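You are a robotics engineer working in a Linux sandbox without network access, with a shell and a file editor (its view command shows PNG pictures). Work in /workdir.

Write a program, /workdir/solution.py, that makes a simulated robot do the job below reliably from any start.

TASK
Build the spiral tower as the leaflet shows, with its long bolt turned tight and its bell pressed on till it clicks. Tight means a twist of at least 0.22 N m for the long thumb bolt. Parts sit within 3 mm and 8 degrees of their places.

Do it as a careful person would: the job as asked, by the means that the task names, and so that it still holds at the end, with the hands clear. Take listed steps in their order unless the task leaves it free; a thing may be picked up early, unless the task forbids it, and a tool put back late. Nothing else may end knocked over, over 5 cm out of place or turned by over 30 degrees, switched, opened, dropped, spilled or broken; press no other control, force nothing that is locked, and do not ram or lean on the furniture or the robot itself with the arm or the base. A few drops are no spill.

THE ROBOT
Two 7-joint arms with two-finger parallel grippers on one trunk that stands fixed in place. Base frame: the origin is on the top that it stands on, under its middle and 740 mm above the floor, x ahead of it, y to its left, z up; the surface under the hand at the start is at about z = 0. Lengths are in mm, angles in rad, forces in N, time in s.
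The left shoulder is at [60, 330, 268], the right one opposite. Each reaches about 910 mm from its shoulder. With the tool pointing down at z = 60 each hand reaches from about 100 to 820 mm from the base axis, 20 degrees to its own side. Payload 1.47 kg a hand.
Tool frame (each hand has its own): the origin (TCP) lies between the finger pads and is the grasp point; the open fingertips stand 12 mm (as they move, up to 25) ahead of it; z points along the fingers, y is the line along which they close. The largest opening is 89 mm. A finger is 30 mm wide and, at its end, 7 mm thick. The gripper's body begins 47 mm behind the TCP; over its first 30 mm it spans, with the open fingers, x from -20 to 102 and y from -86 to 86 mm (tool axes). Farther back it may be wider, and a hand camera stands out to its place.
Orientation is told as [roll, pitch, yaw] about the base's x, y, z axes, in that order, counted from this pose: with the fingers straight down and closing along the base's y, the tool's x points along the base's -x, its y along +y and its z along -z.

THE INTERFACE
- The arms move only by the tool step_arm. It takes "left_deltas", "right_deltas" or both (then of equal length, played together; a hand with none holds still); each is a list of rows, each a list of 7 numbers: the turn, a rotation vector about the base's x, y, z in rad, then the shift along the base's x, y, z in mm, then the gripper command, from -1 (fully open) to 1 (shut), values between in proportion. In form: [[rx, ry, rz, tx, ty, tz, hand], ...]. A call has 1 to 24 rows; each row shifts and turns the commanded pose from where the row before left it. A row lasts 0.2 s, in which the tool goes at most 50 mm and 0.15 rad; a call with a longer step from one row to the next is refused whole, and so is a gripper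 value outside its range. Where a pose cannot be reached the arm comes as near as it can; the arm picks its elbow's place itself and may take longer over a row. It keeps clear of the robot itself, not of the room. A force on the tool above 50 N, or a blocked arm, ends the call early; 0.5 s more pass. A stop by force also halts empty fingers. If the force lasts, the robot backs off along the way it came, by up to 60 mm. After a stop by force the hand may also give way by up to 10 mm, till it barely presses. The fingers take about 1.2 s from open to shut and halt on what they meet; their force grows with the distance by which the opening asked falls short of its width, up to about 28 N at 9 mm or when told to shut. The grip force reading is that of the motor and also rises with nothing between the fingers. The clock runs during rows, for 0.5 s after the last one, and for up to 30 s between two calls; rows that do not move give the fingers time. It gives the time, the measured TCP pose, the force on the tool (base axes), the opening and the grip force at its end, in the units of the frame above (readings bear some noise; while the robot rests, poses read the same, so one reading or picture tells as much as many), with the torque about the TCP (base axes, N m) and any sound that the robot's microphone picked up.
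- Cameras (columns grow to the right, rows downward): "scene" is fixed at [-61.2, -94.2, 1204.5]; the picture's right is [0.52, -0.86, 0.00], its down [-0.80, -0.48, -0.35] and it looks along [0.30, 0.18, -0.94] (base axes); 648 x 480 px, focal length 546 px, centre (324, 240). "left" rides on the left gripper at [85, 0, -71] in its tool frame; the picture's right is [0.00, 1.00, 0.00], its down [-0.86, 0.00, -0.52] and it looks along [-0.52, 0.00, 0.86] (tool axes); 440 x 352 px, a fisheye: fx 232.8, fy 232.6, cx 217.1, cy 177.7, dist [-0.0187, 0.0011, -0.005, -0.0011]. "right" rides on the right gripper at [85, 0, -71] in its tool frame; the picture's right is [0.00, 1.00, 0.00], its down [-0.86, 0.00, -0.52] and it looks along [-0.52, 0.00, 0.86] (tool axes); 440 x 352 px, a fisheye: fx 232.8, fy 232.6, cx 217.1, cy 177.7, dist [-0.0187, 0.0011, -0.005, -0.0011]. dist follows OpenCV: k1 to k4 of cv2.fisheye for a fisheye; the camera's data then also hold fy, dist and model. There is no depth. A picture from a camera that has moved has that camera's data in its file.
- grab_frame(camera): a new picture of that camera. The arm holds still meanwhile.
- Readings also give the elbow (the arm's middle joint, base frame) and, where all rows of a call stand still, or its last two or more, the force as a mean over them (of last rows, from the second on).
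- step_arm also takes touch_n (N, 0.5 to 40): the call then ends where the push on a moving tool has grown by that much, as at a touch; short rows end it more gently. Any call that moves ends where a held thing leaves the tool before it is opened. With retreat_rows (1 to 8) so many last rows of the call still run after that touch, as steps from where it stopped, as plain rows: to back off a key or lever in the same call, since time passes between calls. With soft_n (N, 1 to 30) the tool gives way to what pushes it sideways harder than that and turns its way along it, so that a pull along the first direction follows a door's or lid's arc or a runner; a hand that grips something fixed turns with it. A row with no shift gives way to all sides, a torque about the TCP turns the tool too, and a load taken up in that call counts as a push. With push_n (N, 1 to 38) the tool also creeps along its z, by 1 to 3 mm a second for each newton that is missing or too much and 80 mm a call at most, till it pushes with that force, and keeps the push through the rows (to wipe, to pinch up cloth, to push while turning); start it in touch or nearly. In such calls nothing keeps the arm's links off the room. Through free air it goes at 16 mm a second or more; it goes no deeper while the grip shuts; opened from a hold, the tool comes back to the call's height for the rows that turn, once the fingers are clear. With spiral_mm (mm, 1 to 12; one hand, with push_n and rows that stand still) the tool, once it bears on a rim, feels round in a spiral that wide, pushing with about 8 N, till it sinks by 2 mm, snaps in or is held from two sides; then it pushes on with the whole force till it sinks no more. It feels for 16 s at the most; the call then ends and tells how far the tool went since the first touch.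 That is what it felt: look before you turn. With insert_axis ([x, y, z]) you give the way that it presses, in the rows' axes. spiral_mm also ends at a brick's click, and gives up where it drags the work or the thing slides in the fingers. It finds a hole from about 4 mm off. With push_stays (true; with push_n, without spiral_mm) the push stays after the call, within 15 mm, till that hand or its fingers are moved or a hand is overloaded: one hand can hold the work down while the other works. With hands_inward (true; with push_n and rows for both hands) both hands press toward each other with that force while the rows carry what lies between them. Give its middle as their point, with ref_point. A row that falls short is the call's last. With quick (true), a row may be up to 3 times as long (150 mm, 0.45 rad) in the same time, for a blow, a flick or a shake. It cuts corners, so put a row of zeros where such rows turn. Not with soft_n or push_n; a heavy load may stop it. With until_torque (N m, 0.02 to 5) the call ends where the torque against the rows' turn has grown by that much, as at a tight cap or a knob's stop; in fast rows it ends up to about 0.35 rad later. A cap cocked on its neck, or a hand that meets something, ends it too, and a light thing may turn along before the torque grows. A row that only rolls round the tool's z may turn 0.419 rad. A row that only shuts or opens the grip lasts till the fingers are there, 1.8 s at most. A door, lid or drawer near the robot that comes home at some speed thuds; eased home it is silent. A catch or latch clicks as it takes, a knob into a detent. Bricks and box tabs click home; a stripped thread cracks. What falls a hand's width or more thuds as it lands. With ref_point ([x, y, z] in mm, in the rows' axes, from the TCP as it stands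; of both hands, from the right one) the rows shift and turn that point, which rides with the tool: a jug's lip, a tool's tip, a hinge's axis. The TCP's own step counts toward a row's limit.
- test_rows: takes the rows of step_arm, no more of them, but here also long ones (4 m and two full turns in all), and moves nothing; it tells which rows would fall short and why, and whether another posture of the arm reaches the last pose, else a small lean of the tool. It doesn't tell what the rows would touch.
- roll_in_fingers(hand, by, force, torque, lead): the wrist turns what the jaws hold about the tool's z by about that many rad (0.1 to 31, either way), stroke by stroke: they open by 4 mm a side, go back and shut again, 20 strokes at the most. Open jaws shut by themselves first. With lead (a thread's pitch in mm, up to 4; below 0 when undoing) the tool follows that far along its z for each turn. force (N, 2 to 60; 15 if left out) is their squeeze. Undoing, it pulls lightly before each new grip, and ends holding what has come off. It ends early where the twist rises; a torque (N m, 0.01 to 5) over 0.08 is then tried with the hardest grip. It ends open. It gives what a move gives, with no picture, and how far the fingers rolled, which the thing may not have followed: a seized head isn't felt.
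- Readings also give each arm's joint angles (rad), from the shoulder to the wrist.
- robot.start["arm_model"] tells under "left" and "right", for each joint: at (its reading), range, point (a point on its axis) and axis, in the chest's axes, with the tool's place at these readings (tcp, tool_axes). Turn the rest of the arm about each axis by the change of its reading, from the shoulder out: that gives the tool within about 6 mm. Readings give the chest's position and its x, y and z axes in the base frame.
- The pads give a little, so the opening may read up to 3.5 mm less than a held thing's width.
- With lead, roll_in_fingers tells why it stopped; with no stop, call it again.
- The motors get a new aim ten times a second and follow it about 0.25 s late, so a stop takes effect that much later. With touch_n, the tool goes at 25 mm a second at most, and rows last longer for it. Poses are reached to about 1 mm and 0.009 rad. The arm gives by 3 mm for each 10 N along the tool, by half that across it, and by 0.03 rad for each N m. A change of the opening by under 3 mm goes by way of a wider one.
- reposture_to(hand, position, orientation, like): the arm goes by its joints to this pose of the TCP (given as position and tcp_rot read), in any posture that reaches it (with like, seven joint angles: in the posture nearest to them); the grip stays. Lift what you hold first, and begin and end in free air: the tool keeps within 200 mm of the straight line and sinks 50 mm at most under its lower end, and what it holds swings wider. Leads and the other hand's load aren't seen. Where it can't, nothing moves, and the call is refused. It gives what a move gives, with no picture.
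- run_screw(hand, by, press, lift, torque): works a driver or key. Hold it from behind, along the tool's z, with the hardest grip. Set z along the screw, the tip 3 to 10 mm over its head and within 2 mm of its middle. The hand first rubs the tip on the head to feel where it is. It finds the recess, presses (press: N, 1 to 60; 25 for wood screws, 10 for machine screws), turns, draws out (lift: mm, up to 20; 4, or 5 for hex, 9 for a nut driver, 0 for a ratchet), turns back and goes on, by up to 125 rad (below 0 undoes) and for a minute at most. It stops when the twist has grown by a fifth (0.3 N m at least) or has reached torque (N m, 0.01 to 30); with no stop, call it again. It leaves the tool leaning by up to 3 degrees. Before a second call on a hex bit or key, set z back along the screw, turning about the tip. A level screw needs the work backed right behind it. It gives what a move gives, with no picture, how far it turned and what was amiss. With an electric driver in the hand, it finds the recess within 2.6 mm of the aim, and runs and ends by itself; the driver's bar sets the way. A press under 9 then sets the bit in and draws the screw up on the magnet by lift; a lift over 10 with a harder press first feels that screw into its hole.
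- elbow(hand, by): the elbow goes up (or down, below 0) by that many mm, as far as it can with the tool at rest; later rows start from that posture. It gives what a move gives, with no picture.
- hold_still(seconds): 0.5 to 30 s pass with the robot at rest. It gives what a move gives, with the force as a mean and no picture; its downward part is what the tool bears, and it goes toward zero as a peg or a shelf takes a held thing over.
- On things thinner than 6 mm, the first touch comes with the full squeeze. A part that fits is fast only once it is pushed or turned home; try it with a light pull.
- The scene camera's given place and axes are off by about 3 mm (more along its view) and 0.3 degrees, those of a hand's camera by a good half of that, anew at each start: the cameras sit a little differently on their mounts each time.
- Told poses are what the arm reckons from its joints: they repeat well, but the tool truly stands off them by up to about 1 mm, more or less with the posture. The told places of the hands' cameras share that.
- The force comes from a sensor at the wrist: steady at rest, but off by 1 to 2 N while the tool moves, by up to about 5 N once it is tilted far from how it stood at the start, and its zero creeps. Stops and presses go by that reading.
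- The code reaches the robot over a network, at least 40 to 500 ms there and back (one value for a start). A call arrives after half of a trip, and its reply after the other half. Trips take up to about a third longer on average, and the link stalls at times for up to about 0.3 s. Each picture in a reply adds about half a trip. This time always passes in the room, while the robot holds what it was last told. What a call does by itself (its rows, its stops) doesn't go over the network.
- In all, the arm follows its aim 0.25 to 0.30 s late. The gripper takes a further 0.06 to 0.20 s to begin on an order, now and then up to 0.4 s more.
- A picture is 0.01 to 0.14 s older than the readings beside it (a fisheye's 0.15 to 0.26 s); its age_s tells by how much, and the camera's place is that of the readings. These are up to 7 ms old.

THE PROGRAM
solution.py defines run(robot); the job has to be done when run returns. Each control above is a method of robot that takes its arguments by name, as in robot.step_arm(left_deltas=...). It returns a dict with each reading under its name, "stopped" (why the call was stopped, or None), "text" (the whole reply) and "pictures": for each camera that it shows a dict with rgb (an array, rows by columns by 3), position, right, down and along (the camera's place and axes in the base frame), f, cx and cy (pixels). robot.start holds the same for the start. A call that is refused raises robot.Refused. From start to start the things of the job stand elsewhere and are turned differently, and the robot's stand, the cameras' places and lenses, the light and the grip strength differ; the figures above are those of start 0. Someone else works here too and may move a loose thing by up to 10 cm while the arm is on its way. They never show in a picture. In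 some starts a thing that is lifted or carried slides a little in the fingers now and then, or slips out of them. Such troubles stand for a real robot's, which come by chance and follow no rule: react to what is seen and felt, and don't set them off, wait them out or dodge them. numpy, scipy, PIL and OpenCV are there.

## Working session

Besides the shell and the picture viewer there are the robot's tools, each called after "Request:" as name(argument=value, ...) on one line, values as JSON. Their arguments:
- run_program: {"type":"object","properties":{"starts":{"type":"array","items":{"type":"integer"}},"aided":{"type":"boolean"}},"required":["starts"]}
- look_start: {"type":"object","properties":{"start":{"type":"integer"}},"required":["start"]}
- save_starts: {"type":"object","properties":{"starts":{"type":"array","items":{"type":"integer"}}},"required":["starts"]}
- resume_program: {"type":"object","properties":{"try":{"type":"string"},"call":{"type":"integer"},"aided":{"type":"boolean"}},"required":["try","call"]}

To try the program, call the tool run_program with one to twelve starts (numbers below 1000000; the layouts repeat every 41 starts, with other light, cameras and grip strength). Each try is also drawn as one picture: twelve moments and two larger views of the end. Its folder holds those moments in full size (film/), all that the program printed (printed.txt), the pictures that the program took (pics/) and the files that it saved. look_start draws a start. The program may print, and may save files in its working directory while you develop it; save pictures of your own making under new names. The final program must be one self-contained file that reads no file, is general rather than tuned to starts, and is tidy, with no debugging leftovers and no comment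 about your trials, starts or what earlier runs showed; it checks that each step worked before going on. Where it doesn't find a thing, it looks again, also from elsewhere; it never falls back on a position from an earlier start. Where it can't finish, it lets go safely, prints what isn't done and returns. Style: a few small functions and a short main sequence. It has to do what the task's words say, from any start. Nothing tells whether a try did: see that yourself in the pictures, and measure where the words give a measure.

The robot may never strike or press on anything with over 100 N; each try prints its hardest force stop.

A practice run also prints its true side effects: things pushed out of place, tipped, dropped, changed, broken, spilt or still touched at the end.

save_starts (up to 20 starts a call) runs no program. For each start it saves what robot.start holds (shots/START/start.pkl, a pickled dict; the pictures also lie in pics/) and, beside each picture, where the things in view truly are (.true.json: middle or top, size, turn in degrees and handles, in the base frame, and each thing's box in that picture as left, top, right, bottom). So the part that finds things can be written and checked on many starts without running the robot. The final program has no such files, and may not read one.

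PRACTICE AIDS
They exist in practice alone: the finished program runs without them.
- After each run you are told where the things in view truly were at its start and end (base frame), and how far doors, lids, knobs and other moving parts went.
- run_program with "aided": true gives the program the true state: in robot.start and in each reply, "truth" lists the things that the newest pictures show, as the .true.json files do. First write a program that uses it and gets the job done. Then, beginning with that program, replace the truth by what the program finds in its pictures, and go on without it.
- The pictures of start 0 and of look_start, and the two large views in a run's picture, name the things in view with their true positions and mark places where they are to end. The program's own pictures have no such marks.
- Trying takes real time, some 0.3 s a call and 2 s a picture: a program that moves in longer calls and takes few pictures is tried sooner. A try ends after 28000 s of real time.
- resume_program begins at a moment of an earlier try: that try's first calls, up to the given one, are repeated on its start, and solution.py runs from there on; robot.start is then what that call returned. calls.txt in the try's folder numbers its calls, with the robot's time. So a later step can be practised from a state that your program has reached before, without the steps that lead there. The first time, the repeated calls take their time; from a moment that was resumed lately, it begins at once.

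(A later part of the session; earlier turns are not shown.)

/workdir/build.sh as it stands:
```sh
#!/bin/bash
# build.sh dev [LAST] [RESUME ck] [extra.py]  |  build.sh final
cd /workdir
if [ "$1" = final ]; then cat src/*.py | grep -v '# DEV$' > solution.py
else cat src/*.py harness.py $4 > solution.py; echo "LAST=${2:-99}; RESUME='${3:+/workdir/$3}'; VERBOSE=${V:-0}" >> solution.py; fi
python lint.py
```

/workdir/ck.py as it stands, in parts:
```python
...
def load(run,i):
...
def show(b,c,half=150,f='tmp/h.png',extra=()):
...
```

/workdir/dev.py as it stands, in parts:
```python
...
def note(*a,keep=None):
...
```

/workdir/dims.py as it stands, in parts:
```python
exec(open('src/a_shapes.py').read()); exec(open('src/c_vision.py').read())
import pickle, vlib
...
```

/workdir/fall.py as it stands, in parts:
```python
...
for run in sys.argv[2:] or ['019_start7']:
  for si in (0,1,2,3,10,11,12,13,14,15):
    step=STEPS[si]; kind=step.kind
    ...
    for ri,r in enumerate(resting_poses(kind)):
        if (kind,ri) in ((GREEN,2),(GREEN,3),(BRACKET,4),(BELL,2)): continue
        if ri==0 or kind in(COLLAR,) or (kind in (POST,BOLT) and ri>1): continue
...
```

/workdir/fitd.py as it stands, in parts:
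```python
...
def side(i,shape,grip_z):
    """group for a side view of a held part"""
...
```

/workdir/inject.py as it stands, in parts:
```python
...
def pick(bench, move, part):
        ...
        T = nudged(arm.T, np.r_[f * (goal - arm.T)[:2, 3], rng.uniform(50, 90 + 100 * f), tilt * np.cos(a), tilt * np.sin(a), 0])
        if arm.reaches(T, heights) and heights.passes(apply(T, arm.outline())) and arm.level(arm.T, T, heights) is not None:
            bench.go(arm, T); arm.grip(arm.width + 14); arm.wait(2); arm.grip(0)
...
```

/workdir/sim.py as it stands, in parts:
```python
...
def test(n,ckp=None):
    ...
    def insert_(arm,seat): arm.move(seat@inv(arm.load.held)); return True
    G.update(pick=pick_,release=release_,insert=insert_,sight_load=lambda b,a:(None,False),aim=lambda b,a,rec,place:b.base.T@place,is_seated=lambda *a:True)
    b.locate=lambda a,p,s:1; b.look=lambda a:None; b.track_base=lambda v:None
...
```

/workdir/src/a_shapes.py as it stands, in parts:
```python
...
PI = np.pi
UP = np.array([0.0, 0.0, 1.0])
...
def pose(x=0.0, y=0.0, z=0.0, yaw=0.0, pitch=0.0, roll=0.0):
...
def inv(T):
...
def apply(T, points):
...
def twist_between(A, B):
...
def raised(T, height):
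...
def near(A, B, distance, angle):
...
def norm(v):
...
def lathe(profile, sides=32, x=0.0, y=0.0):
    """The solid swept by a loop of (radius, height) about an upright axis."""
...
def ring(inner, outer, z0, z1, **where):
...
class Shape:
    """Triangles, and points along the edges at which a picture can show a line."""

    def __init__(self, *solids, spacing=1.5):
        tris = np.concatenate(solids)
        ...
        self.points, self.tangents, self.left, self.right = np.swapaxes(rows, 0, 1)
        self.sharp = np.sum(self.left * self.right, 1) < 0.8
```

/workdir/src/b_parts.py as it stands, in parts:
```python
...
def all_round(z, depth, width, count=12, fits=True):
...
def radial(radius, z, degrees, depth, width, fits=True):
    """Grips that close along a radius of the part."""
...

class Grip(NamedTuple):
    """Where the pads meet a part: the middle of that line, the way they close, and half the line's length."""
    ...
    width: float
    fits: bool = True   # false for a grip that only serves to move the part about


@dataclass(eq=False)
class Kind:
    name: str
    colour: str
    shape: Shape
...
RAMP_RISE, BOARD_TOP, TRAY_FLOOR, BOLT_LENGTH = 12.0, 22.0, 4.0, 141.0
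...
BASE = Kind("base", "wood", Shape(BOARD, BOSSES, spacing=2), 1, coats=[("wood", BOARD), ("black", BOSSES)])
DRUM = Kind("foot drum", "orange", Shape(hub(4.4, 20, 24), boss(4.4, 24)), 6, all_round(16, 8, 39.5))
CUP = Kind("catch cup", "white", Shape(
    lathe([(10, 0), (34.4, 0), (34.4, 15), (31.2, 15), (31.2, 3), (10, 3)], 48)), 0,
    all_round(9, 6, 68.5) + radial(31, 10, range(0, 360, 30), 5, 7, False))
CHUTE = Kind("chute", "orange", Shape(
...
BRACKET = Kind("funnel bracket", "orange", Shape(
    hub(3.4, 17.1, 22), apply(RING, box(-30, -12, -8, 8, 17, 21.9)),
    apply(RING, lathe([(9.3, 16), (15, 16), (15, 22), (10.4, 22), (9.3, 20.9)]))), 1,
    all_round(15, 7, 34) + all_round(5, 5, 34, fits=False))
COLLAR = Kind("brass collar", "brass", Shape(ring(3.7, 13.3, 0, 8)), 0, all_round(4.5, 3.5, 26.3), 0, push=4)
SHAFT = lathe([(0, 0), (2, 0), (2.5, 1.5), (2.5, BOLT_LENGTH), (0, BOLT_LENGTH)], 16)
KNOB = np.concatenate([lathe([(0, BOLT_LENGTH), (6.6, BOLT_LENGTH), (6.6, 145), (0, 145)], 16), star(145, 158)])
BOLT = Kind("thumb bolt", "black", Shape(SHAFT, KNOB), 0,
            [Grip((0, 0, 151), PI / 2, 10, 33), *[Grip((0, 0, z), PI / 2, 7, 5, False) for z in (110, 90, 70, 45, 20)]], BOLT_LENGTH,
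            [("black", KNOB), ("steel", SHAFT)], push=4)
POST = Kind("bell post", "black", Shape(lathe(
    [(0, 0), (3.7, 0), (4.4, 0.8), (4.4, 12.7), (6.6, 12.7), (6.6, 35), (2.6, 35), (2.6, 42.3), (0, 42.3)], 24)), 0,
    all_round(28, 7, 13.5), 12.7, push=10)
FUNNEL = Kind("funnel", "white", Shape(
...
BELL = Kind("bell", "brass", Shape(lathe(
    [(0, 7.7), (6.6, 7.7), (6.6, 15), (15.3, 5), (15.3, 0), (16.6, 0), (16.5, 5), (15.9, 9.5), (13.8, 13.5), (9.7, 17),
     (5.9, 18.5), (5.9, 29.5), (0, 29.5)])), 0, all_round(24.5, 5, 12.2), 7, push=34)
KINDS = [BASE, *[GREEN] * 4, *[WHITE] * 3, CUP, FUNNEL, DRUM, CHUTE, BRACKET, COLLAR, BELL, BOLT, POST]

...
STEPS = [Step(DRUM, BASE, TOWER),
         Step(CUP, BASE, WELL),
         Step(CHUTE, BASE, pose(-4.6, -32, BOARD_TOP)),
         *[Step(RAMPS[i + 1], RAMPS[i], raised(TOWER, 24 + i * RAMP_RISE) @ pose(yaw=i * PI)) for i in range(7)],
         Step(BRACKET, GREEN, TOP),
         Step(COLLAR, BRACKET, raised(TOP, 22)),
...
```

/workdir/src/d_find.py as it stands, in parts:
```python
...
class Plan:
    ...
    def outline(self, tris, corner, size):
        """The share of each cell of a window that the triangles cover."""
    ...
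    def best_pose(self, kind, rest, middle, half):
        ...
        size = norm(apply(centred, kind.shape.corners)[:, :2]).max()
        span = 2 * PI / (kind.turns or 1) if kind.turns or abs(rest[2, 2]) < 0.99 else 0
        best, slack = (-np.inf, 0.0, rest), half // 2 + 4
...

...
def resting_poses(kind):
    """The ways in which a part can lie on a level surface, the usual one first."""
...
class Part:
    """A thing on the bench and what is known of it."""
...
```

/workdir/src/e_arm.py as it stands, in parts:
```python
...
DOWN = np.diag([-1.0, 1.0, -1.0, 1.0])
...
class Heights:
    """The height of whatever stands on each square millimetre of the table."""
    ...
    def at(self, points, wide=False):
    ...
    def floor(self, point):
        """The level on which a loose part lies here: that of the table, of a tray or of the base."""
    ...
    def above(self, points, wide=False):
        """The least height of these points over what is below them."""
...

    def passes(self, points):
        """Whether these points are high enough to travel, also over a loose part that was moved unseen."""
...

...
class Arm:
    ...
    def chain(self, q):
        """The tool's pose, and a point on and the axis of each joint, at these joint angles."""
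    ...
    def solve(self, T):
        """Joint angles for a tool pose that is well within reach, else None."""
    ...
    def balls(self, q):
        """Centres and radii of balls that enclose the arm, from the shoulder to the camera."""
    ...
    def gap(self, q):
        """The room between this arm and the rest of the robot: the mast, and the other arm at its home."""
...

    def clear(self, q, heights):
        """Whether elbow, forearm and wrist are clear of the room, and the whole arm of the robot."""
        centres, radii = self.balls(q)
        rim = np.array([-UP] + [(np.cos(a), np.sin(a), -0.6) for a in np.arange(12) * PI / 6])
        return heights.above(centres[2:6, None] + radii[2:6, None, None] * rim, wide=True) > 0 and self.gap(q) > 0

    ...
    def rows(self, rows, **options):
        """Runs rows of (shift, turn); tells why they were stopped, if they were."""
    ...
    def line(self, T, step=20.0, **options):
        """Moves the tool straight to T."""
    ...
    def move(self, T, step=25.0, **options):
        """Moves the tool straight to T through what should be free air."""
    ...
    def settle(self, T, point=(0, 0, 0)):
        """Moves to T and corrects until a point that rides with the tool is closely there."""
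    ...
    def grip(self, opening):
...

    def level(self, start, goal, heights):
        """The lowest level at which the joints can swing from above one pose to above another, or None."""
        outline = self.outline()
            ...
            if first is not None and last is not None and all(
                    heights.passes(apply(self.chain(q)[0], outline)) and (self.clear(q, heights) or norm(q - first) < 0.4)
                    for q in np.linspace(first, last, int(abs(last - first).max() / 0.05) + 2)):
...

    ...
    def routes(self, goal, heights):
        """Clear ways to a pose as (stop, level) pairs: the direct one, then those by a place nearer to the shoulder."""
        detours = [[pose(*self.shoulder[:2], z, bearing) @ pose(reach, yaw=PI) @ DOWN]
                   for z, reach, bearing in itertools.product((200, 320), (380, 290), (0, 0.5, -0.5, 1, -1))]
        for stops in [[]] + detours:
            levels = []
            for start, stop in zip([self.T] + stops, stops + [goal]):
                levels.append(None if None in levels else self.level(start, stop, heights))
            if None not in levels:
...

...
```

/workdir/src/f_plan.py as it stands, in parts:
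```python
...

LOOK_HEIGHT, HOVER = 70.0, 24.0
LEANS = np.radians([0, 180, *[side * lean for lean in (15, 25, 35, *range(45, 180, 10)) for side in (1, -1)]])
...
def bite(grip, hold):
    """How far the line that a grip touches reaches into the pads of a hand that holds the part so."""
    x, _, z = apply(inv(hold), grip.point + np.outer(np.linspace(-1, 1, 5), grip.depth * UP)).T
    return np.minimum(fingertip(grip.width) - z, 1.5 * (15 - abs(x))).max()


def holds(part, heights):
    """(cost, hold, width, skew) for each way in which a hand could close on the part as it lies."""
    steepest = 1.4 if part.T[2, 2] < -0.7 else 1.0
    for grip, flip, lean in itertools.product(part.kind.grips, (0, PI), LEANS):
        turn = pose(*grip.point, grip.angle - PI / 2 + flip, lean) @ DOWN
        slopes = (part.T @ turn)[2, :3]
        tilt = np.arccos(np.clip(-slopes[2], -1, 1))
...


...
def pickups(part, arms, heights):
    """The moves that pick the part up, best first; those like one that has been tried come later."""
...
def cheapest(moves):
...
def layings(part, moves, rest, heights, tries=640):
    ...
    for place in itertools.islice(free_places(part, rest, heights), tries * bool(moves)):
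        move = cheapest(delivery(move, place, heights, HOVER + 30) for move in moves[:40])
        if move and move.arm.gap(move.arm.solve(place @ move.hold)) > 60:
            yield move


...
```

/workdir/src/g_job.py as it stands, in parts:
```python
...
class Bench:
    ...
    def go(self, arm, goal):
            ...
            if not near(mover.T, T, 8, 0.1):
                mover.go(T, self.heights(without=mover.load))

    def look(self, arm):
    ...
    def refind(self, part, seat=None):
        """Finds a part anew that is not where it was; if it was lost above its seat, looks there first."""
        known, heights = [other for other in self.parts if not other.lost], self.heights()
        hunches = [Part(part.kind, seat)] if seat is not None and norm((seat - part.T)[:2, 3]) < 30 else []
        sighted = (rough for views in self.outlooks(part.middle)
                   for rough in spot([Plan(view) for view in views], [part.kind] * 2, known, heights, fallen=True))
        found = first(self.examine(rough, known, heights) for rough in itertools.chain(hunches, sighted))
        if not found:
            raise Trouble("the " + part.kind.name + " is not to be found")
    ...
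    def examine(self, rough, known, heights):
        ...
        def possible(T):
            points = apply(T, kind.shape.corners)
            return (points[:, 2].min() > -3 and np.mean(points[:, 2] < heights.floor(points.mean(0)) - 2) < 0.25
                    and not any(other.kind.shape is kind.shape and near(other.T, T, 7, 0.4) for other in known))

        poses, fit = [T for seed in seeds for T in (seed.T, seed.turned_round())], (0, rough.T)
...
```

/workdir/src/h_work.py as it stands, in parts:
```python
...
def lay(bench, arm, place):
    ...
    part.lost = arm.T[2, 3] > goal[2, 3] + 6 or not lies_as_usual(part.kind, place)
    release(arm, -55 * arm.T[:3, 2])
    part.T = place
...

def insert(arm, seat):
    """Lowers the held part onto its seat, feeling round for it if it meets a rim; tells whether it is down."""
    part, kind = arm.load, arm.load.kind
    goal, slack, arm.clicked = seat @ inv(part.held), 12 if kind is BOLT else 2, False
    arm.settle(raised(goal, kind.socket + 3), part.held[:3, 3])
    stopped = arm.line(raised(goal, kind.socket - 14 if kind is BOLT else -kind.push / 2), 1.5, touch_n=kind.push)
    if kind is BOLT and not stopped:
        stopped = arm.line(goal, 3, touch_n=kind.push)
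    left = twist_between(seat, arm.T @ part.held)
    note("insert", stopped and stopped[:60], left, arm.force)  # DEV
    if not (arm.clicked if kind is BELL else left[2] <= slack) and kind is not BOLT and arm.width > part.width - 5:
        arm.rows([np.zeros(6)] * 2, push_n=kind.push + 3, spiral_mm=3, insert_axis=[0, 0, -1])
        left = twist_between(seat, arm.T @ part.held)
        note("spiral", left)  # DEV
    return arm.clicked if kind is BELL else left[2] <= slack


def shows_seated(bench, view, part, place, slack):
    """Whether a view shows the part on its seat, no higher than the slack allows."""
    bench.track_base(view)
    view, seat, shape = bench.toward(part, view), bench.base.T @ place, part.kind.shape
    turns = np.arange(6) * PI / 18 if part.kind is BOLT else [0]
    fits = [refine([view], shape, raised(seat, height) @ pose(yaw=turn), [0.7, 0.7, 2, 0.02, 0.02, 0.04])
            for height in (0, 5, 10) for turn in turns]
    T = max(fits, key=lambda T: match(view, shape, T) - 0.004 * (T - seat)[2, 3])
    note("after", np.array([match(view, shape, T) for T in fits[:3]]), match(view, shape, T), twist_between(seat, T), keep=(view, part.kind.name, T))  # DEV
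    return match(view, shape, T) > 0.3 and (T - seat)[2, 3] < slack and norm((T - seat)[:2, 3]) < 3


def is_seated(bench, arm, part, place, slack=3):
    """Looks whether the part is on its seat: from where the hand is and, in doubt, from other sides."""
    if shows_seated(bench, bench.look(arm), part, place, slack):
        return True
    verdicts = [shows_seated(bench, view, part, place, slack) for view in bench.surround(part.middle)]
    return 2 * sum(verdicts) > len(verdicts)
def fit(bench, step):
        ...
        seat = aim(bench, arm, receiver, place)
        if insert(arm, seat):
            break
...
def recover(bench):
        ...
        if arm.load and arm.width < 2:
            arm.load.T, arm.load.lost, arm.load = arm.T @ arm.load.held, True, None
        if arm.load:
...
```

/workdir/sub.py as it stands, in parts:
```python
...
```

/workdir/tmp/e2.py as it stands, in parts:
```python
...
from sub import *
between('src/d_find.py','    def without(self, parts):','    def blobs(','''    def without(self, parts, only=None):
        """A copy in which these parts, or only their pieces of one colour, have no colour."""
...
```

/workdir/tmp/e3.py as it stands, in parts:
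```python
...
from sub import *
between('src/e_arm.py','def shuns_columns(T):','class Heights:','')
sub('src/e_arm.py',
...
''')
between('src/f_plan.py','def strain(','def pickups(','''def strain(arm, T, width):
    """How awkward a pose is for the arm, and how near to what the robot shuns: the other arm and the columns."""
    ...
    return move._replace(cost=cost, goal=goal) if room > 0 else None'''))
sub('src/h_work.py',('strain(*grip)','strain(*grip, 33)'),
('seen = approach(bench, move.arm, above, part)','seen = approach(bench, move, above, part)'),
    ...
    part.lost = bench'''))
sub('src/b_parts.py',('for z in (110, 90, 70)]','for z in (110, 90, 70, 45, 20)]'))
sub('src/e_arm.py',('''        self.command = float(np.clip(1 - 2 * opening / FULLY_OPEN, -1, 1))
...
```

View /workdir/tmp/k.png

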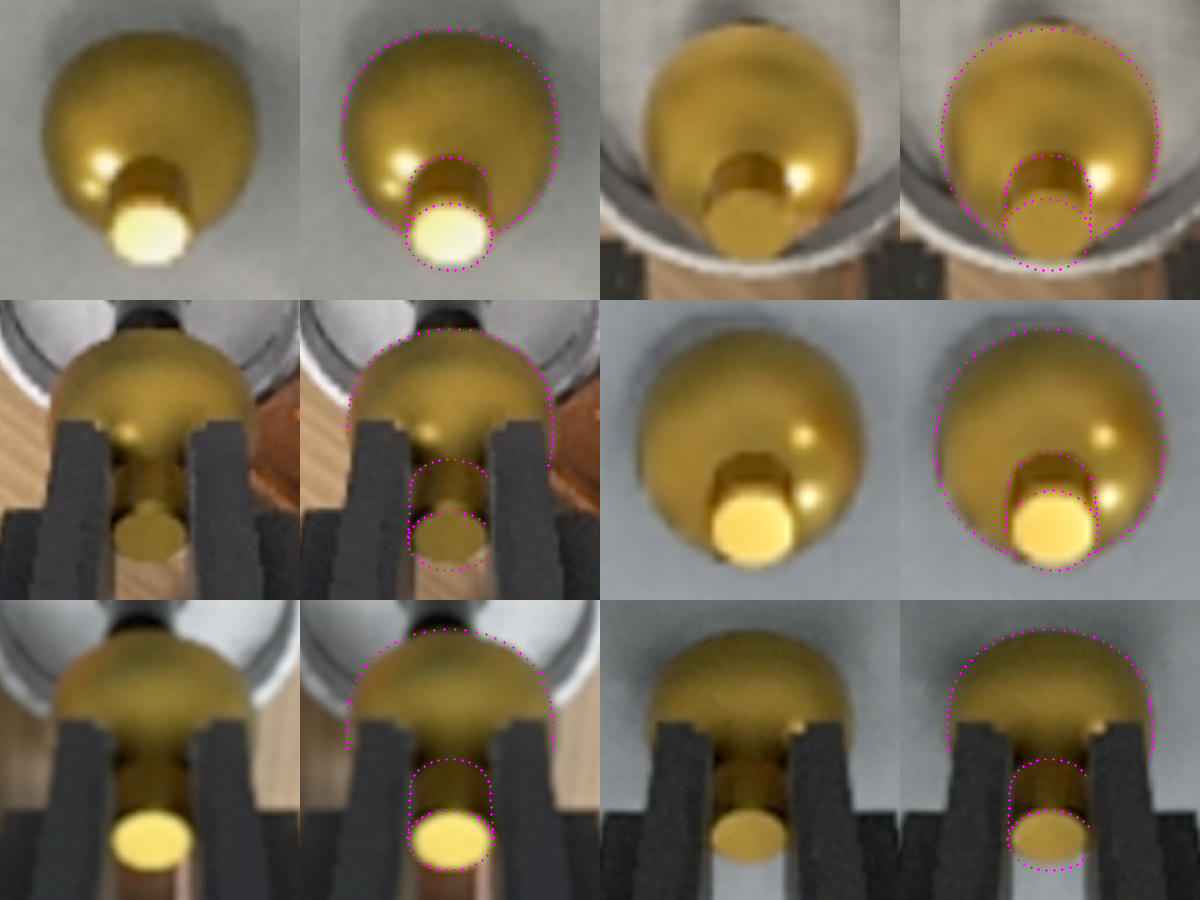

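```bash
cd /workdir; cp -r src /tmp/src_023; cat > tmp/e1.py <<'E'
import sys; sys.path.insert(0,'/workdir')
from sub import *
sub('src/a_shapes.py',
 ('''    """Triangles, and points along the edges at which a picture can show a line."""

    def __init__(self, *solids, spacing=1.5):''','''    """Triangles, and points along the edges at which a picture can show a line; without creases, its outlines only."""

    def __init__(self, *solids, spacing=1.5, creases=True):'''),
 ("self.sharp = np.sum(self.left * self.right, 1) < 0.8","self.sharp = creases & (np.sum(self.left * self.right, 1) < 0.8)"))
sub('src/b_parts.py',
 ('''class Grip(NamedTuple):''','''def endwise(length, depth):
    """The grip from end to end of a round part that lies on its side."""
    return [Grip((0, 0, length / 2), 0, depth, length, False, PI / 2)]


class Grip(NamedTuple):'''),
 ('''    fits: bool = True   # false for a grip that only serves to move the part about
''','''    fits: bool = True   # false for a grip that only serves to move the part about
    roll: float = 0.0   # how far the line leans from the part's z

    @property
    def frame(self):
        return pose(*self.point, self.angle - PI / 2, 0, self.roll)
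'''),
 ("all_round(16, 8, 39.5))","all_round(16, 8, 39.5) + endwise(30, 8))"),
 ("radial(31, 10, range(0, 360, 30), 5, 7, False))","radial(31, 10, range(0, 360, 30), 5, 7, False) + endwise(15, 0))"),
 ('''COLLAR = Kind("brass collar", "brass", Shape(ring(3.7, 13.3, 0, 8)), 0, all_round(4.5, 3.5, 26.3), 0, push=4)''',
  '''COLLAR = Kind("brass collar", "brass", Shape(
    lathe([(4.2, 0), (12.4, 0), (13.3, 0.9), (13.3, 7.1), (12.4, 8), (4.2, 8)])), 0,
    all_round(4.5, 3.5, 26.3) + endwise(8, 6), 0, push=4)'''),
 ('''    [(0, 0), (3.7, 0), (4.4, 0.8), (4.4, 12.7), (6.6, 12.7), (6.6, 35), (2.6, 35), (2.6, 42.3), (0, 42.3)], 24)), 0,
    all_round(28, 7, 13.5), 12.7, push=10)''','''    [(0, 0), (3.7, 0), (4.4, 0.8), (4.4, 12.7), (6.6, 12.7), (6.6, 35), (2.6, 35), (2.6, 40), (2.3, 41.1), (1.4, 42.1),
     (0, 42.5)], 24), creases=False), 0, all_round(28, 7, 13.5) + endwise(42.5, 5), 12.7, push=10)'''))
sub('src/b_parts.py',(" + endwise(15, 0))",")"))
sub('src/d_find.py',("span = 2 * PI / (kind.turns or 1) if kind.turns or abs(rest[2, 2]) < 0.99 else 0",
 "span = 2 * PI if abs(rest[2, 2]) < 0.99 else 2 * PI / (kind.turns or np.inf)"))
sub('src/e_arm.py',
 ('''    def passes(self, points):''','''    def buried(self, points):
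        """The share of these points that lie inside or under something."""
        return np.mean(points[:, 2] < self.at(points) - 2)

    def passes(self, points):'''),
 ('''    def clear(self, q, heights):
        """Whether elbow, forearm and wrist are clear of the room, and the whole arm of the robot."""
        centres, radii = self.balls(q)
''','''    def clear(self, q, heights, give=0):
        """Whether elbow, forearm and wrist are clear of the room, and the whole arm of the robot, but for some give."""
        centres, radii = self.balls(q)
'''),
 ("return heights.above(centres[2:6, None] + radii[2:6, None, None] * rim, wide=True) > 0 and self.gap(q) > 0",
  "points = centres[2:6, None] + (radii[2:6, None, None] - give) * rim\n        return heights.above(points, wide=True) > 0 and self.gap(q) > -give"),
 ('''    def level(self, start, goal, heights):
''','''    def draw_clear(self, screens, heights):
        """Slides the hand and its load into the open where they are close to a wall or under the leaflet."""
        start, points = self.T, apply(self.T, self.outline())
        if screens.above(points, wide=True) > -3:
            return
        for rise, distance, bearing in itertools.product((6, 30), (15, 30, 45, 60), np.arange(12) * PI / 6):
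            shift = distance * np.array([np.cos(bearing), np.sin(bearing), 0])
            path, end = [points + rise * UP + part * shift for part in np.linspace(0, 1, 12)], pose(*shift + rise * UP) @ start
            if screens.above(path[-1], wide=True) > 0 and self.solve(end) is not None and all(
                    heights.buried(later) <= screens.buried(later) <= screens.buried(path[0]) for later in path[1:]):
                note("draw clear", shift, rise)  # DEV
                self.move(raised(start, rise), 5)
                self.move(end, 5)
                return

    def level(self, start, goal, heights, give):
'''),
 ("heights.passes(apply(self.chain(q)[0], outline)) and (self.clear(q, heights) or norm(q - first) < 0.4)",
  "heights.passes(apply(self.chain(q)[0], outline)) and self.clear(q, heights, give * (norm(q - first) < 0.4))"),
 ('''        """Clear ways to a pose as (stop, level) pairs: the direct one, then those by a place nearer to the shoulder."""''',
  '''        """Clear ways to a pose as (stop, level) pairs: direct or by a place near the shoulder; tight starts come last."""'''),
 ("for stops in [[]] + detours:","for give, stops in itertools.product((0, 25, 55), [[]] + detours):"),
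 ("self.level(start, stop, heights))","self.level(start, stop, heights, give))"))
sub('src/f_plan.py',
 ("apply(inv(hold), grip.point + np.outer(np.linspace(-1, 1, 5), grip.depth * UP)).T","apply(inv(hold) @ grip.frame, np.outer(np.linspace(-1, 1, 5), grip.depth * UP)).T"),
 ('''    for grip, flip, lean in itertools.product(part.kind.grips, (0, PI), LEANS):
        turn = pose(*grip.point, grip.angle - PI / 2 + flip, lean) @ DOWN
''','''    for grip, flip, lean in itertools.product(part.kind.grips, (0, PI), LEANS):
        turn = grip.frame @ pose(yaw=flip, pitch=lean) @ DOWN
'''),
 ("LOOK_HEIGHT, HOVER = 70.0, 24.0","LOOK_HEIGHT, HOVER, RETREAT = 70.0, 24.0, 55.0"),
 ('''        move = cheapest(delivery(move, place, heights, HOVER + 30) for move in moves[:40])
''','''        move = cheapest(delivery(move, place, heights, HOVER + 30) for move in moves[:40]
                        if move.arm.solve(place @ move.hold @ pose(z=-RETREAT)) is not None)
'''))
sub('src/g_job.py',
 ('''                mover.go(T, self.heights(without=mover.load))
''','''                heights = self.heights(without=mover.load)
                mover.draw_clear(Heights(self.fixtures[:1], self.walls), heights)
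                mover.go(T, heights)
'''),
 ('''        """Finds a part anew that is not where it was; if it was lost above its seat, looks there first."""
        known, heights = [other for other in self.parts if not other.lost], self.heights()
        hunches = [Part(part.kind, seat)] if seat is not None and norm((seat - part.T)[:2, 3]) < 30 else []
''','''        """Finds a part anew that is not where it was; looks at its seat too, and first if it was last seen there."""
        known, heights = [other for other in self.parts if not other.lost], self.heights()
        hunches = [] if seat is None else [Part(part.kind, seat)]
'''),
 ('''        found = first(self.examine(rough, known, heights) for rough in itertools.chain(hunches, sighted))
''','''        order = (hunches, sighted) if hunches and norm((seat - part.T)[:2, 3]) < 30 else (sighted, hunches)
        found = first(self.examine(rough, known, heights) for rough in itertools.chain(*order))
'''),
 ('''            points = apply(T, kind.shape.corners)
            return (points[:, 2].min() > -3 and np.mean(points[:, 2] < heights.floor(points.mean(0)) - 2) < 0.25
                    and not any(other.kind.shape is kind.shape and near(other.T, T, 7, 0.4) for other in known))
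''','''            points, in_tower = apply(T, kind.shape.corners), kind is BOLT and T[2, 2] > 0.99
            return (points[:, 2].min() > -3 and np.mean(points[:, 2] < heights.floor(points.mean(0)) - 2) < 0.25
                    and (in_tower or heights.buried(apply(T, kind.shape.points)) < 0.36))
'''))
between('src/h_work.py','def insert(arm, seat):','def shows_seated','''def insert(arm, seat):
    """Lowers the held part onto its seat, feeling round for it if it meets a rim; tells whether it is down."""
    part, kind = arm.load, arm.load.kind
    goal, arm.clicked = seat @ inv(part.held), False

    def is_down():
        return arm.clicked if kind is BELL else -4 < (arm.T - goal)[2, 3] <= 2

    arm.settle(raised(goal, kind.socket + 3), part.held[:3, 3])
    arm.line(raised(goal, -kind.push / 2), 1.5, touch_n=kind.push)
    note("insert", twist_between(seat, arm.T @ part.held), arm.force)  # DEV
    if not is_down() and arm.width > part.width - 5:
        arm.rows([np.zeros(6)] * 2, push_n=kind.push + 3, spiral_mm=3, insert_axis=[0, 0, -1])
        note("spiral", twist_between(seat, arm.T @ part.held))  # DEV
    return is_down()


def thread(arm, seat):
    """Lowers the bolt through the tower, dabbing round where its tip meets a rim; tells whether it is down."""
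    held, height = arm.load.held, BOLT_LENGTH
    for aside in [(0, 0)] + [(2.2 * np.cos(a), 2.2 * np.sin(a)) for a in np.radians([0, 120, 240, 60, 180, 300])]:
        goal = pose(*aside) @ seat @ inv(held)
        arm.settle(raised(goal, height + 3), held[:3, 3])
        if not arm.line(raised(goal, height - 14), 1.5, touch_n=BOLT.push):
            arm.line(goal, 3, touch_n=BOLT.push)
        height = (arm.T - goal)[2, 3]
        note("thread", twist_between(seat, arm.T @ held), arm.force)  # DEV
        if height < 12:
            return True
        arm.move(raised(arm.T, 3))
    return False


''')
sub('src/h_work.py',
 ("if insert(arm, seat):","if thread(arm, seat) if kind is BOLT else insert(arm, seat):"),
 ("release(arm, -55 * arm.T[:3, 2])","release(arm, -RETREAT * arm.T[:3, 2])"),
 ("arm.load.T, arm.load.lost, arm.load = arm.T @ arm.load.held, True, None","arm.load.lost, arm.load = True, None"))
sub('inject.py',("arm.level(arm.T, T, heights) is","arm.level(arm.T, T, heights, 0) is"))
sub('sim.py',("insert=insert_,","insert=insert_,thread=insert_,"))
E
python tmp/e1.py && ./build.sh dev && grep -n "fixtures" src/*.py | cut -c1-170; cat dev.py | head -20
```

```text
src/g_job.py:11:        self.walls, self.fixtures = Walls(-470, 800, 665), [apply(pose(475, y), LEAFLET) for y in (-220, 0, 220)]
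src/g_job.py:15:        return Heights([ROBOT, *self.fixtures, *parts], self.walls)
src/g_job.py:25:                mover.draw_clear(Heights(self.fixtures[:1], self.walls), heights)
src/g_job.py:94:            self.fixtures += [apply(T, TRAY.shape.tris)] + [apply(T, HOLDERS)] * int(T[1, 3] < self.base.T[1, 3])
src/g_job.py:110:        self.fixtures = [apply(stand, LEAFLET)]
"""offline helpers: loads the sources and survey data"""
import pickle,glob,os,time,sys
for f in sorted(glob.glob('/workdir/src/*.py')): exec(compile(open(f).read(),f,'exec'))
import vlib
def note(*a,keep=None):
    if os.environ.get("DBG"): print(*a)
np.set_printoptions(precision=2,suppress=True,linewidth=170)
TRUTH=pickle.load(open('/workdir/truth.pkl','rb'))
def surveys():
    return {int(f.split('start')[1].split('/')[0]):[c for _,c,_,_ in pickle.load(open(f,'rb'))] for f in sorted(glob.glob('/workdir/runs/00[78]_*/survey.pkl'))}
NAMES={'base':'spiral tower base','chute':'run-out chute','green ramp':'spiral ramp','white ramp':'spiral ramp','thumb bolt':'long thumb bolt','funnel':'ball funnel','bell':'brass bell'}
def compare(parts,truth):
    out=[]
    for p in parts:
        ts=[t for t in truth if t['name']==NAMES.get(p.kind.name,p.kind.name)]
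        if not ts: out.append(f'{p.kind.name[-6:]}({p.middle[0]:.0f},{p.middle[1]:.0f}) s{p.score:.2f}'); continue
        t=min(ts,key=lambda t:norm(p.middle[:2]-t['centre'][:2])); e=norm(p.middle[:2]-t['centre'][:2])
        a=np.degrees(abs(wrap(heading(p.T)-np.radians(t['yaw'])))) if p.kind.turns==1 else 0
        if e>7 or a>7 or p.score<.3: out.append(f'{p.kind.name} e{e:.0f} a{a:.0f} s{p.score:.2f} t{t["tilt"]}')
    return out
```

```bash
cd /workdir; cat > tmp/u5.py <<'E'
import sys; sys.path.insert(0,'/workdir')
from ck import *
import dev; os.environ['DBG']='1'
b=load('023_start19',99); p=[p for p in b.parts if p.kind is DRUM][0]; p.lost=False; print(p.middle,p.T[:3,2])
for k in range(3):
    t0=time.time(); m=next_move(p,b.base.T@STEPS[0].place,b.arms,b.heights(),b.heights(without=p))
    if m is None: print(None); break
    print(m.arm.side,m.width,m.seats,m.goal[:3,3],m.goal[:3,2],time.time()-t0); p.T=m.goal
    if m.seats: break
for run,si,kind in (('023_start18',10,BRACKET),('023_start17',12,BOLT)):
    b=load(run,si); p=[p for p in b.parts if p.kind is kind][0]; print(p.middle,b.walls,b.fixtures[0].reshape(-1,3).min(0),b.fixtures[0].reshape(-1,3).max(0),p.T[:3,3])
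    m=next_move(p,b.base.T@STEPS[si].place,b.arms,b.heights(),b.heights(without=p)); a=m.arm
    a.T=p.T@m.hold; a.q=a.solve(a.T); a.width=m.width; a.load=p; p.held=inv(m.hold)
    def mv(T,*_): a.T=T; a.q=a.solve(T)
    a.move=mv; h=b.heights(without=p); a.draw_clear(Heights(b.fixtures[:1],b.walls),h)
    t0=time.time(); print([l for _,l in next(a.routes(raised(m.goal,kind.socket*m.seats+30)@m.hold,h),[])],time.time()-t0)
E
OMP_NUM_THREADS=1 python tmp/u5.py; OMP_NUM_THREADS=1 timeout 400 python fall.py 1 019_start5 | cut -c1-170
```

```text
[ 501.03 -190.57   20.16] [-0.33 -0.95  0.02]
right 30 False [ 452.49 -131.97   19.98] [-0.9  -0.44  0.02] 5.678833961486816
left 39.5 False [436.   140.     3.97] [0. 0. 1.] 1.3761539459228516
left 39.5 True [338.91 -61.36  21.87] [0. 0. 1.] 0.7582521438598633
[ 334.43 -585.19   11.  ] Walls(right=np.float64(-678.0), left=np.float64(566.0), front=np.float64(720.0)) [ 528.   -170.     -2.48] [688.86 230.   273.36] [ 351.97 -573.56    0.  ]
[np.float64(92.41774620938926)] 0.01793813705444336
[ 543.32 -303.08   13.43] Walls(right=np.float64(-678.0), left=np.float64(568.0), front=np.float64(722.0)) [ 528.   -238.     -2.48] [688.86 162.   273.36] [ 596.55 -245.13    6.35]
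draw clear [-12.99  -7.5    0.  ] 6
[np.float64(160.36185931081556)] 0.03343629837036133
foot drum 1 [324. 308.] 32s [l w40 -25>63 tilt92 z0] [l w30 -0>-0 tilt90 z0] [l w40 55>-35 tilt0 z0] [l w40 0>-0 seat]
foot drum 2 [462. -81.] 13s [r w40 5>5 tilt90 z0] [l w40 55>-35 tilt0 z0] [r w40 0>-0 seat]
catch cup 1 [324. 392.] 33s [l w68 -35>71 tilt74 z15] [l w68 0>0 seat]
catch cup 2 [353. 363.] 9s [l w68 -35>44 tilt11 z0] [l w68 0>0 seat]
chute 1 [412. 333.] 5s [l w65 4>4 tilt89 z0] [l w65 54>-35 tilt0 z0] [l w21 0>0 seat]
chute 2 [ 269. -509.] 9s [r w65 -4>-4 tilt89 z0] [r w65 54>-35 tilt0 z0] [r w21 0>0 seat]
chute 3 [437. 336.] 14s [l w21 -1>78 tilt97 z15] [l w21 0>0 seat]
chute 4 [ 460. -478.] 1s [r w21 25>-35 tilt0 z0] [r w21 0>-0 seat]
green ramp 1 [439. 369.] 25s [l w73 -31>76 tilt69 z15] [l w73 0>0 seat]
green ramp 4 [463. 336.] 11s [l w36 -16>58 tilt17 z0] [l w73 0>0 seat]
funnel bracket 1 [410. 309.] 44s [l w34 65>-52 tilt63 z15] [l w34 0>0 seat]
funnel bracket 2 [436. 387.] 13s [l w34 56>-12 tilt23 z0] [l w34 0>-0 seat]
funnel bracket 3 [412. 363.] 12s [r w34 45>-16 tilt29 z0] [l w34 0>-0 seat]
thumb bolt 1 [ 408. -448.] 1s [r w5 -35>60 tilt85 z4] [r w33 40>-45 seat]
bell post 1 [ 462. -138.] 6s [r w42 -5>-5 tilt90 z0] [l w14 -35>55 tilt0 z0] [l w14 0>-0 seat]
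funnel 1 [464. 308.] 47s [l w18 75>-31 tilt74 z0] [l w48 -16>45 tilt0 z0] [l w48 0>0 seat]
funnel 2 [408. 336.] 3s [l w48 21>-35 tilt0 z0] [l w48 0>-0 seat]
bell 1 [350. -53.] 0s NONE
```

```bash
cd /workdir; cat > tmp/u6.py <<'E'
import sys; sys.path.insert(0,'/workdir')
from ck import *
b=load('019_start5',16); p=[p for p in b.parts if p.kind is BELL][0]; h=b.heights(without=p)
print([r[2,2].round(2) for r in resting_poses(BELL)], b.base.T[:3,3])
for ri in (1,2):
  r=resting_poses(BELL)[ri]
  for xy in ((350,-53),(400,-250)):
    out=[]
    for yaw in np.arange(8)*PI/4:
        p.T=pose(*xy,0,yaw)@pose(*-apply(r,BELL.shape.corners.mean(0))[:2])@r
        out.append((len(list(holds(p,b.heights()))),len(pickups(p,b.arms,b.heights()))))
    print(ri,xy,h.at(np.array([xy]),True),out)
show(b,(350,-53))
E
OMP_NUM_THREADS=1 python tmp/u6.py
```

```text
[np.float64(1.0), np.float64(-0.45), np.float64(-1.0)] [ 318.71 -203.98   -0.28]
1 (350, -53) [0.] [(0, 0), (0, 0), (0, 0), (0, 0), (0, 0), (0, 0), (0, 0), (0, 0)]
1 (400, -250) [21.83] [(0, 0), (0, 0), (0, 0), (0, 0), (0, 0), (0, 0), (0, 0), (0, 0)]
2 (350, -53) [0.] [(0, 0), (0, 0), (0, 0), (0, 0), (0, 0), (0, 0), (0, 0), (0, 0)]
2 (400, -250) [21.83] [(0, 0), (0, 0), (0, 0), (0, 0), (0, 0), (0, 0), (0, 0), (0, 0)]
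```

View /workdir/tmp/h.png

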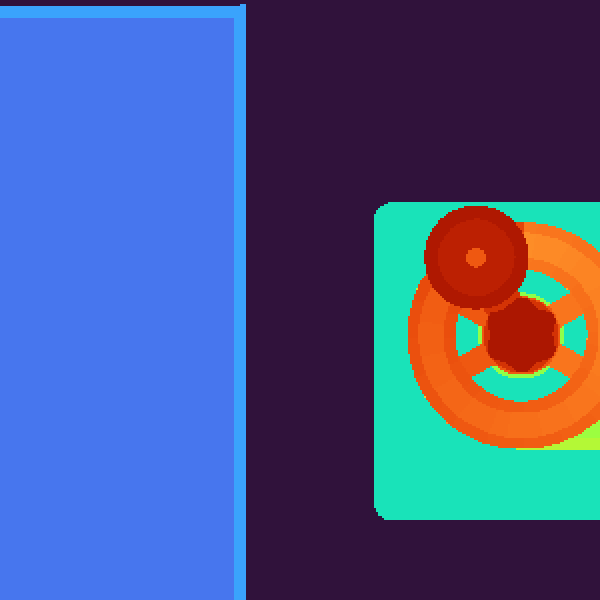

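```bash
cd /workdir; grep -h "examine bell " runs/0*/log.txt | grep -v post | cut -c1-120 | awk 'NR%3==1'; grep -h -A4 "examine bell [0-9]" runs/020_start2/log.txt runs/023_start16/log.txt | grep plan | cut -c1-150; mv src src_new; cp -r /tmp/src_023 src; OMP_NUM_THREADS=1 python tmp/u6.py; rm -r src; mv src_new src
```

```text
625 1076/1818 examine bell 10 0.72 134 [ 425.89 -484.41   17.36] [-0.01  0.01  1.  ] #103
1190 2544/4172 examine bell 10 0.44 138 [ 296.48 -187.07   18.52] [-0.05 -0.05  1.  ] #195
685 1171/2144 examine bell 10 0.64 134 [ 361.3  -261.86   17.7 ] [0.01 0.01 1.  ] #108
1190 2544/4173 plan right 3.2 True 12.2 [-3.54 -3.54 44.42] [-0. -0. -1.] [377.07  26.28  42.46] 1.0
1194 2562/4188 plan left 3.62 True 12.2 [-6.36 -6.36 44.42] [ 0.  0. -1.] [377.07  26.28  42.46] 1.0
685 1171/2145 plan right 2.07 True 12.2 [ 0.   -0.   44.42] [-0. -0. -1.] [347.93 -75.45  42.47] 1.0
689 1192/2168 plan right 1.59 True 12.2 [ 0.   -0.   44.42] [-0.  0. -1.] [347.93 -75.45  42.47] 1.0
[np.float64(1.0), np.float64(-0.45), np.float64(-1.0)] [ 318.71 -203.98   -0.28]
1 (350, -53) [0.] [(0, 0), (0, 0), (0, 0), (0, 0), (0, 0), (0, 0), (0, 0), (0, 0)]
1 (400, -250) [21.83] [(0, 0), (0, 0), (0, 0), (0, 0), (0, 0), (0, 0), (0, 0), (0, 0)]
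2 (350, -53) [0.] [(0, 0), (0, 0), (0, 0), (0, 0), (0, 0), (0, 0), (0, 0), (0, 0)]
2 (400, -250) [21.83] [(0, 0), (0, 0), (0, 0), (0, 0), (0, 0), (0, 0), (0, 0), (0, 0)]
```

```bash
cd /workdir; python - <<'E'
from sub import *
sub('src/b_parts.py',("(0, 29.5)])), 0, all_round(24.5, 5, 12.2), 7, push=34)","(0, 29.5)])), 0,\n    all_round(24.5, 5, 12.2) + all_round(4, 4, 33, fits=False), 7, push=34)"))
sub('fall.py',("for si in (0,1,2,3,10,11,12,13,14,15):","for si in eval(os.environ.get('SI','(0,1,2,3,10,11,12,13,14,15)')):"),(",(BELL,2))",")"))
E
for s in 1 2 3; do SI='[15]' OMP_NUM_THREADS=1 timeout 180 python fall.py $s 019_start5 | cut -c1-170; done
cat > tmp/u5.py <<'E'
import sys; sys.path.insert(0,'/workdir')
from ck import *
import dev; os.environ['DBG']='1'
for run,si,kind in (('023_start18',10,BRACKET),):
    b=load(run,99); p=[p for p in b.parts if p.kind is kind][0]; p.lost=False; print(p.middle,b.walls,p.T[:3,2])
    m=next_move(p,b.base.T@STEPS[si].place,b.arms,b.heights(),b.heights(without=p)); a=m.arm
    a.T=p.T@m.hold; a.q=a.solve(a.T); a.width=m.width; a.load=p; p.held=inv(m.hold)
    def mv(T,*_): a.T=T; a.q=a.solve(T)
    a.move=mv; h=b.heights(without=p); a.draw_clear(Heights(b.fixtures[:1],b.walls),h)
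    t0=time.time(); print([l for _,l in next(a.routes(raised(m.goal,kind.socket*m.seats+30)@m.hold,h),[])],time.time()-t0)
E
OMP_NUM_THREADS=1 python tmp/u5.py
```

```text
bell 1 [405. 338.] 16s [l w12 -1>69 tilt46 z0] [l w12 0>-0 seat]
bell 2 [296. -56.] 33s [r w33 -15>56 tilt109 z0] NONE
bell 1 [463. -53.] 27s [r w33 51>-31 tilt34 z0] [r w12 -15>-15 tilt0 z0] [r w12 0>-0 seat]
bell 2 [ 464. -112.] 88s [r w33 -15>56 tilt109 z-0] [r w33 -15>-15 tilt116 z0] [r w33 -26>49 tilt46 z0] [r w12 -15>-15 tilt0 z0] [r w12 0>-0 seat]
bell 1 [381. -53.] 39s [l w33 51>-31 tilt34 z0] [r w12 -15>-15 tilt0 z0] [r w12 0>-0 seat]
bell 2 [380. 308.] 60s [l w33 -15>56 tilt109 z0] [r w33 -31>45 tilt40 z0] [l w12 0>-0 seat]
[ 388.88 -652.35   11.02] Walls(right=np.float64(-678.0), left=np.float64(566.0), front=np.float64(720.0)) [0. 0. 1.]
draw clear [ 7.5  12.99  0.  ] 6
[np.float64(194.4302350960769)] 0.07383131980895996
```

```bash
cd /workdir; ./build.sh dev
```

```text
(no output)
```

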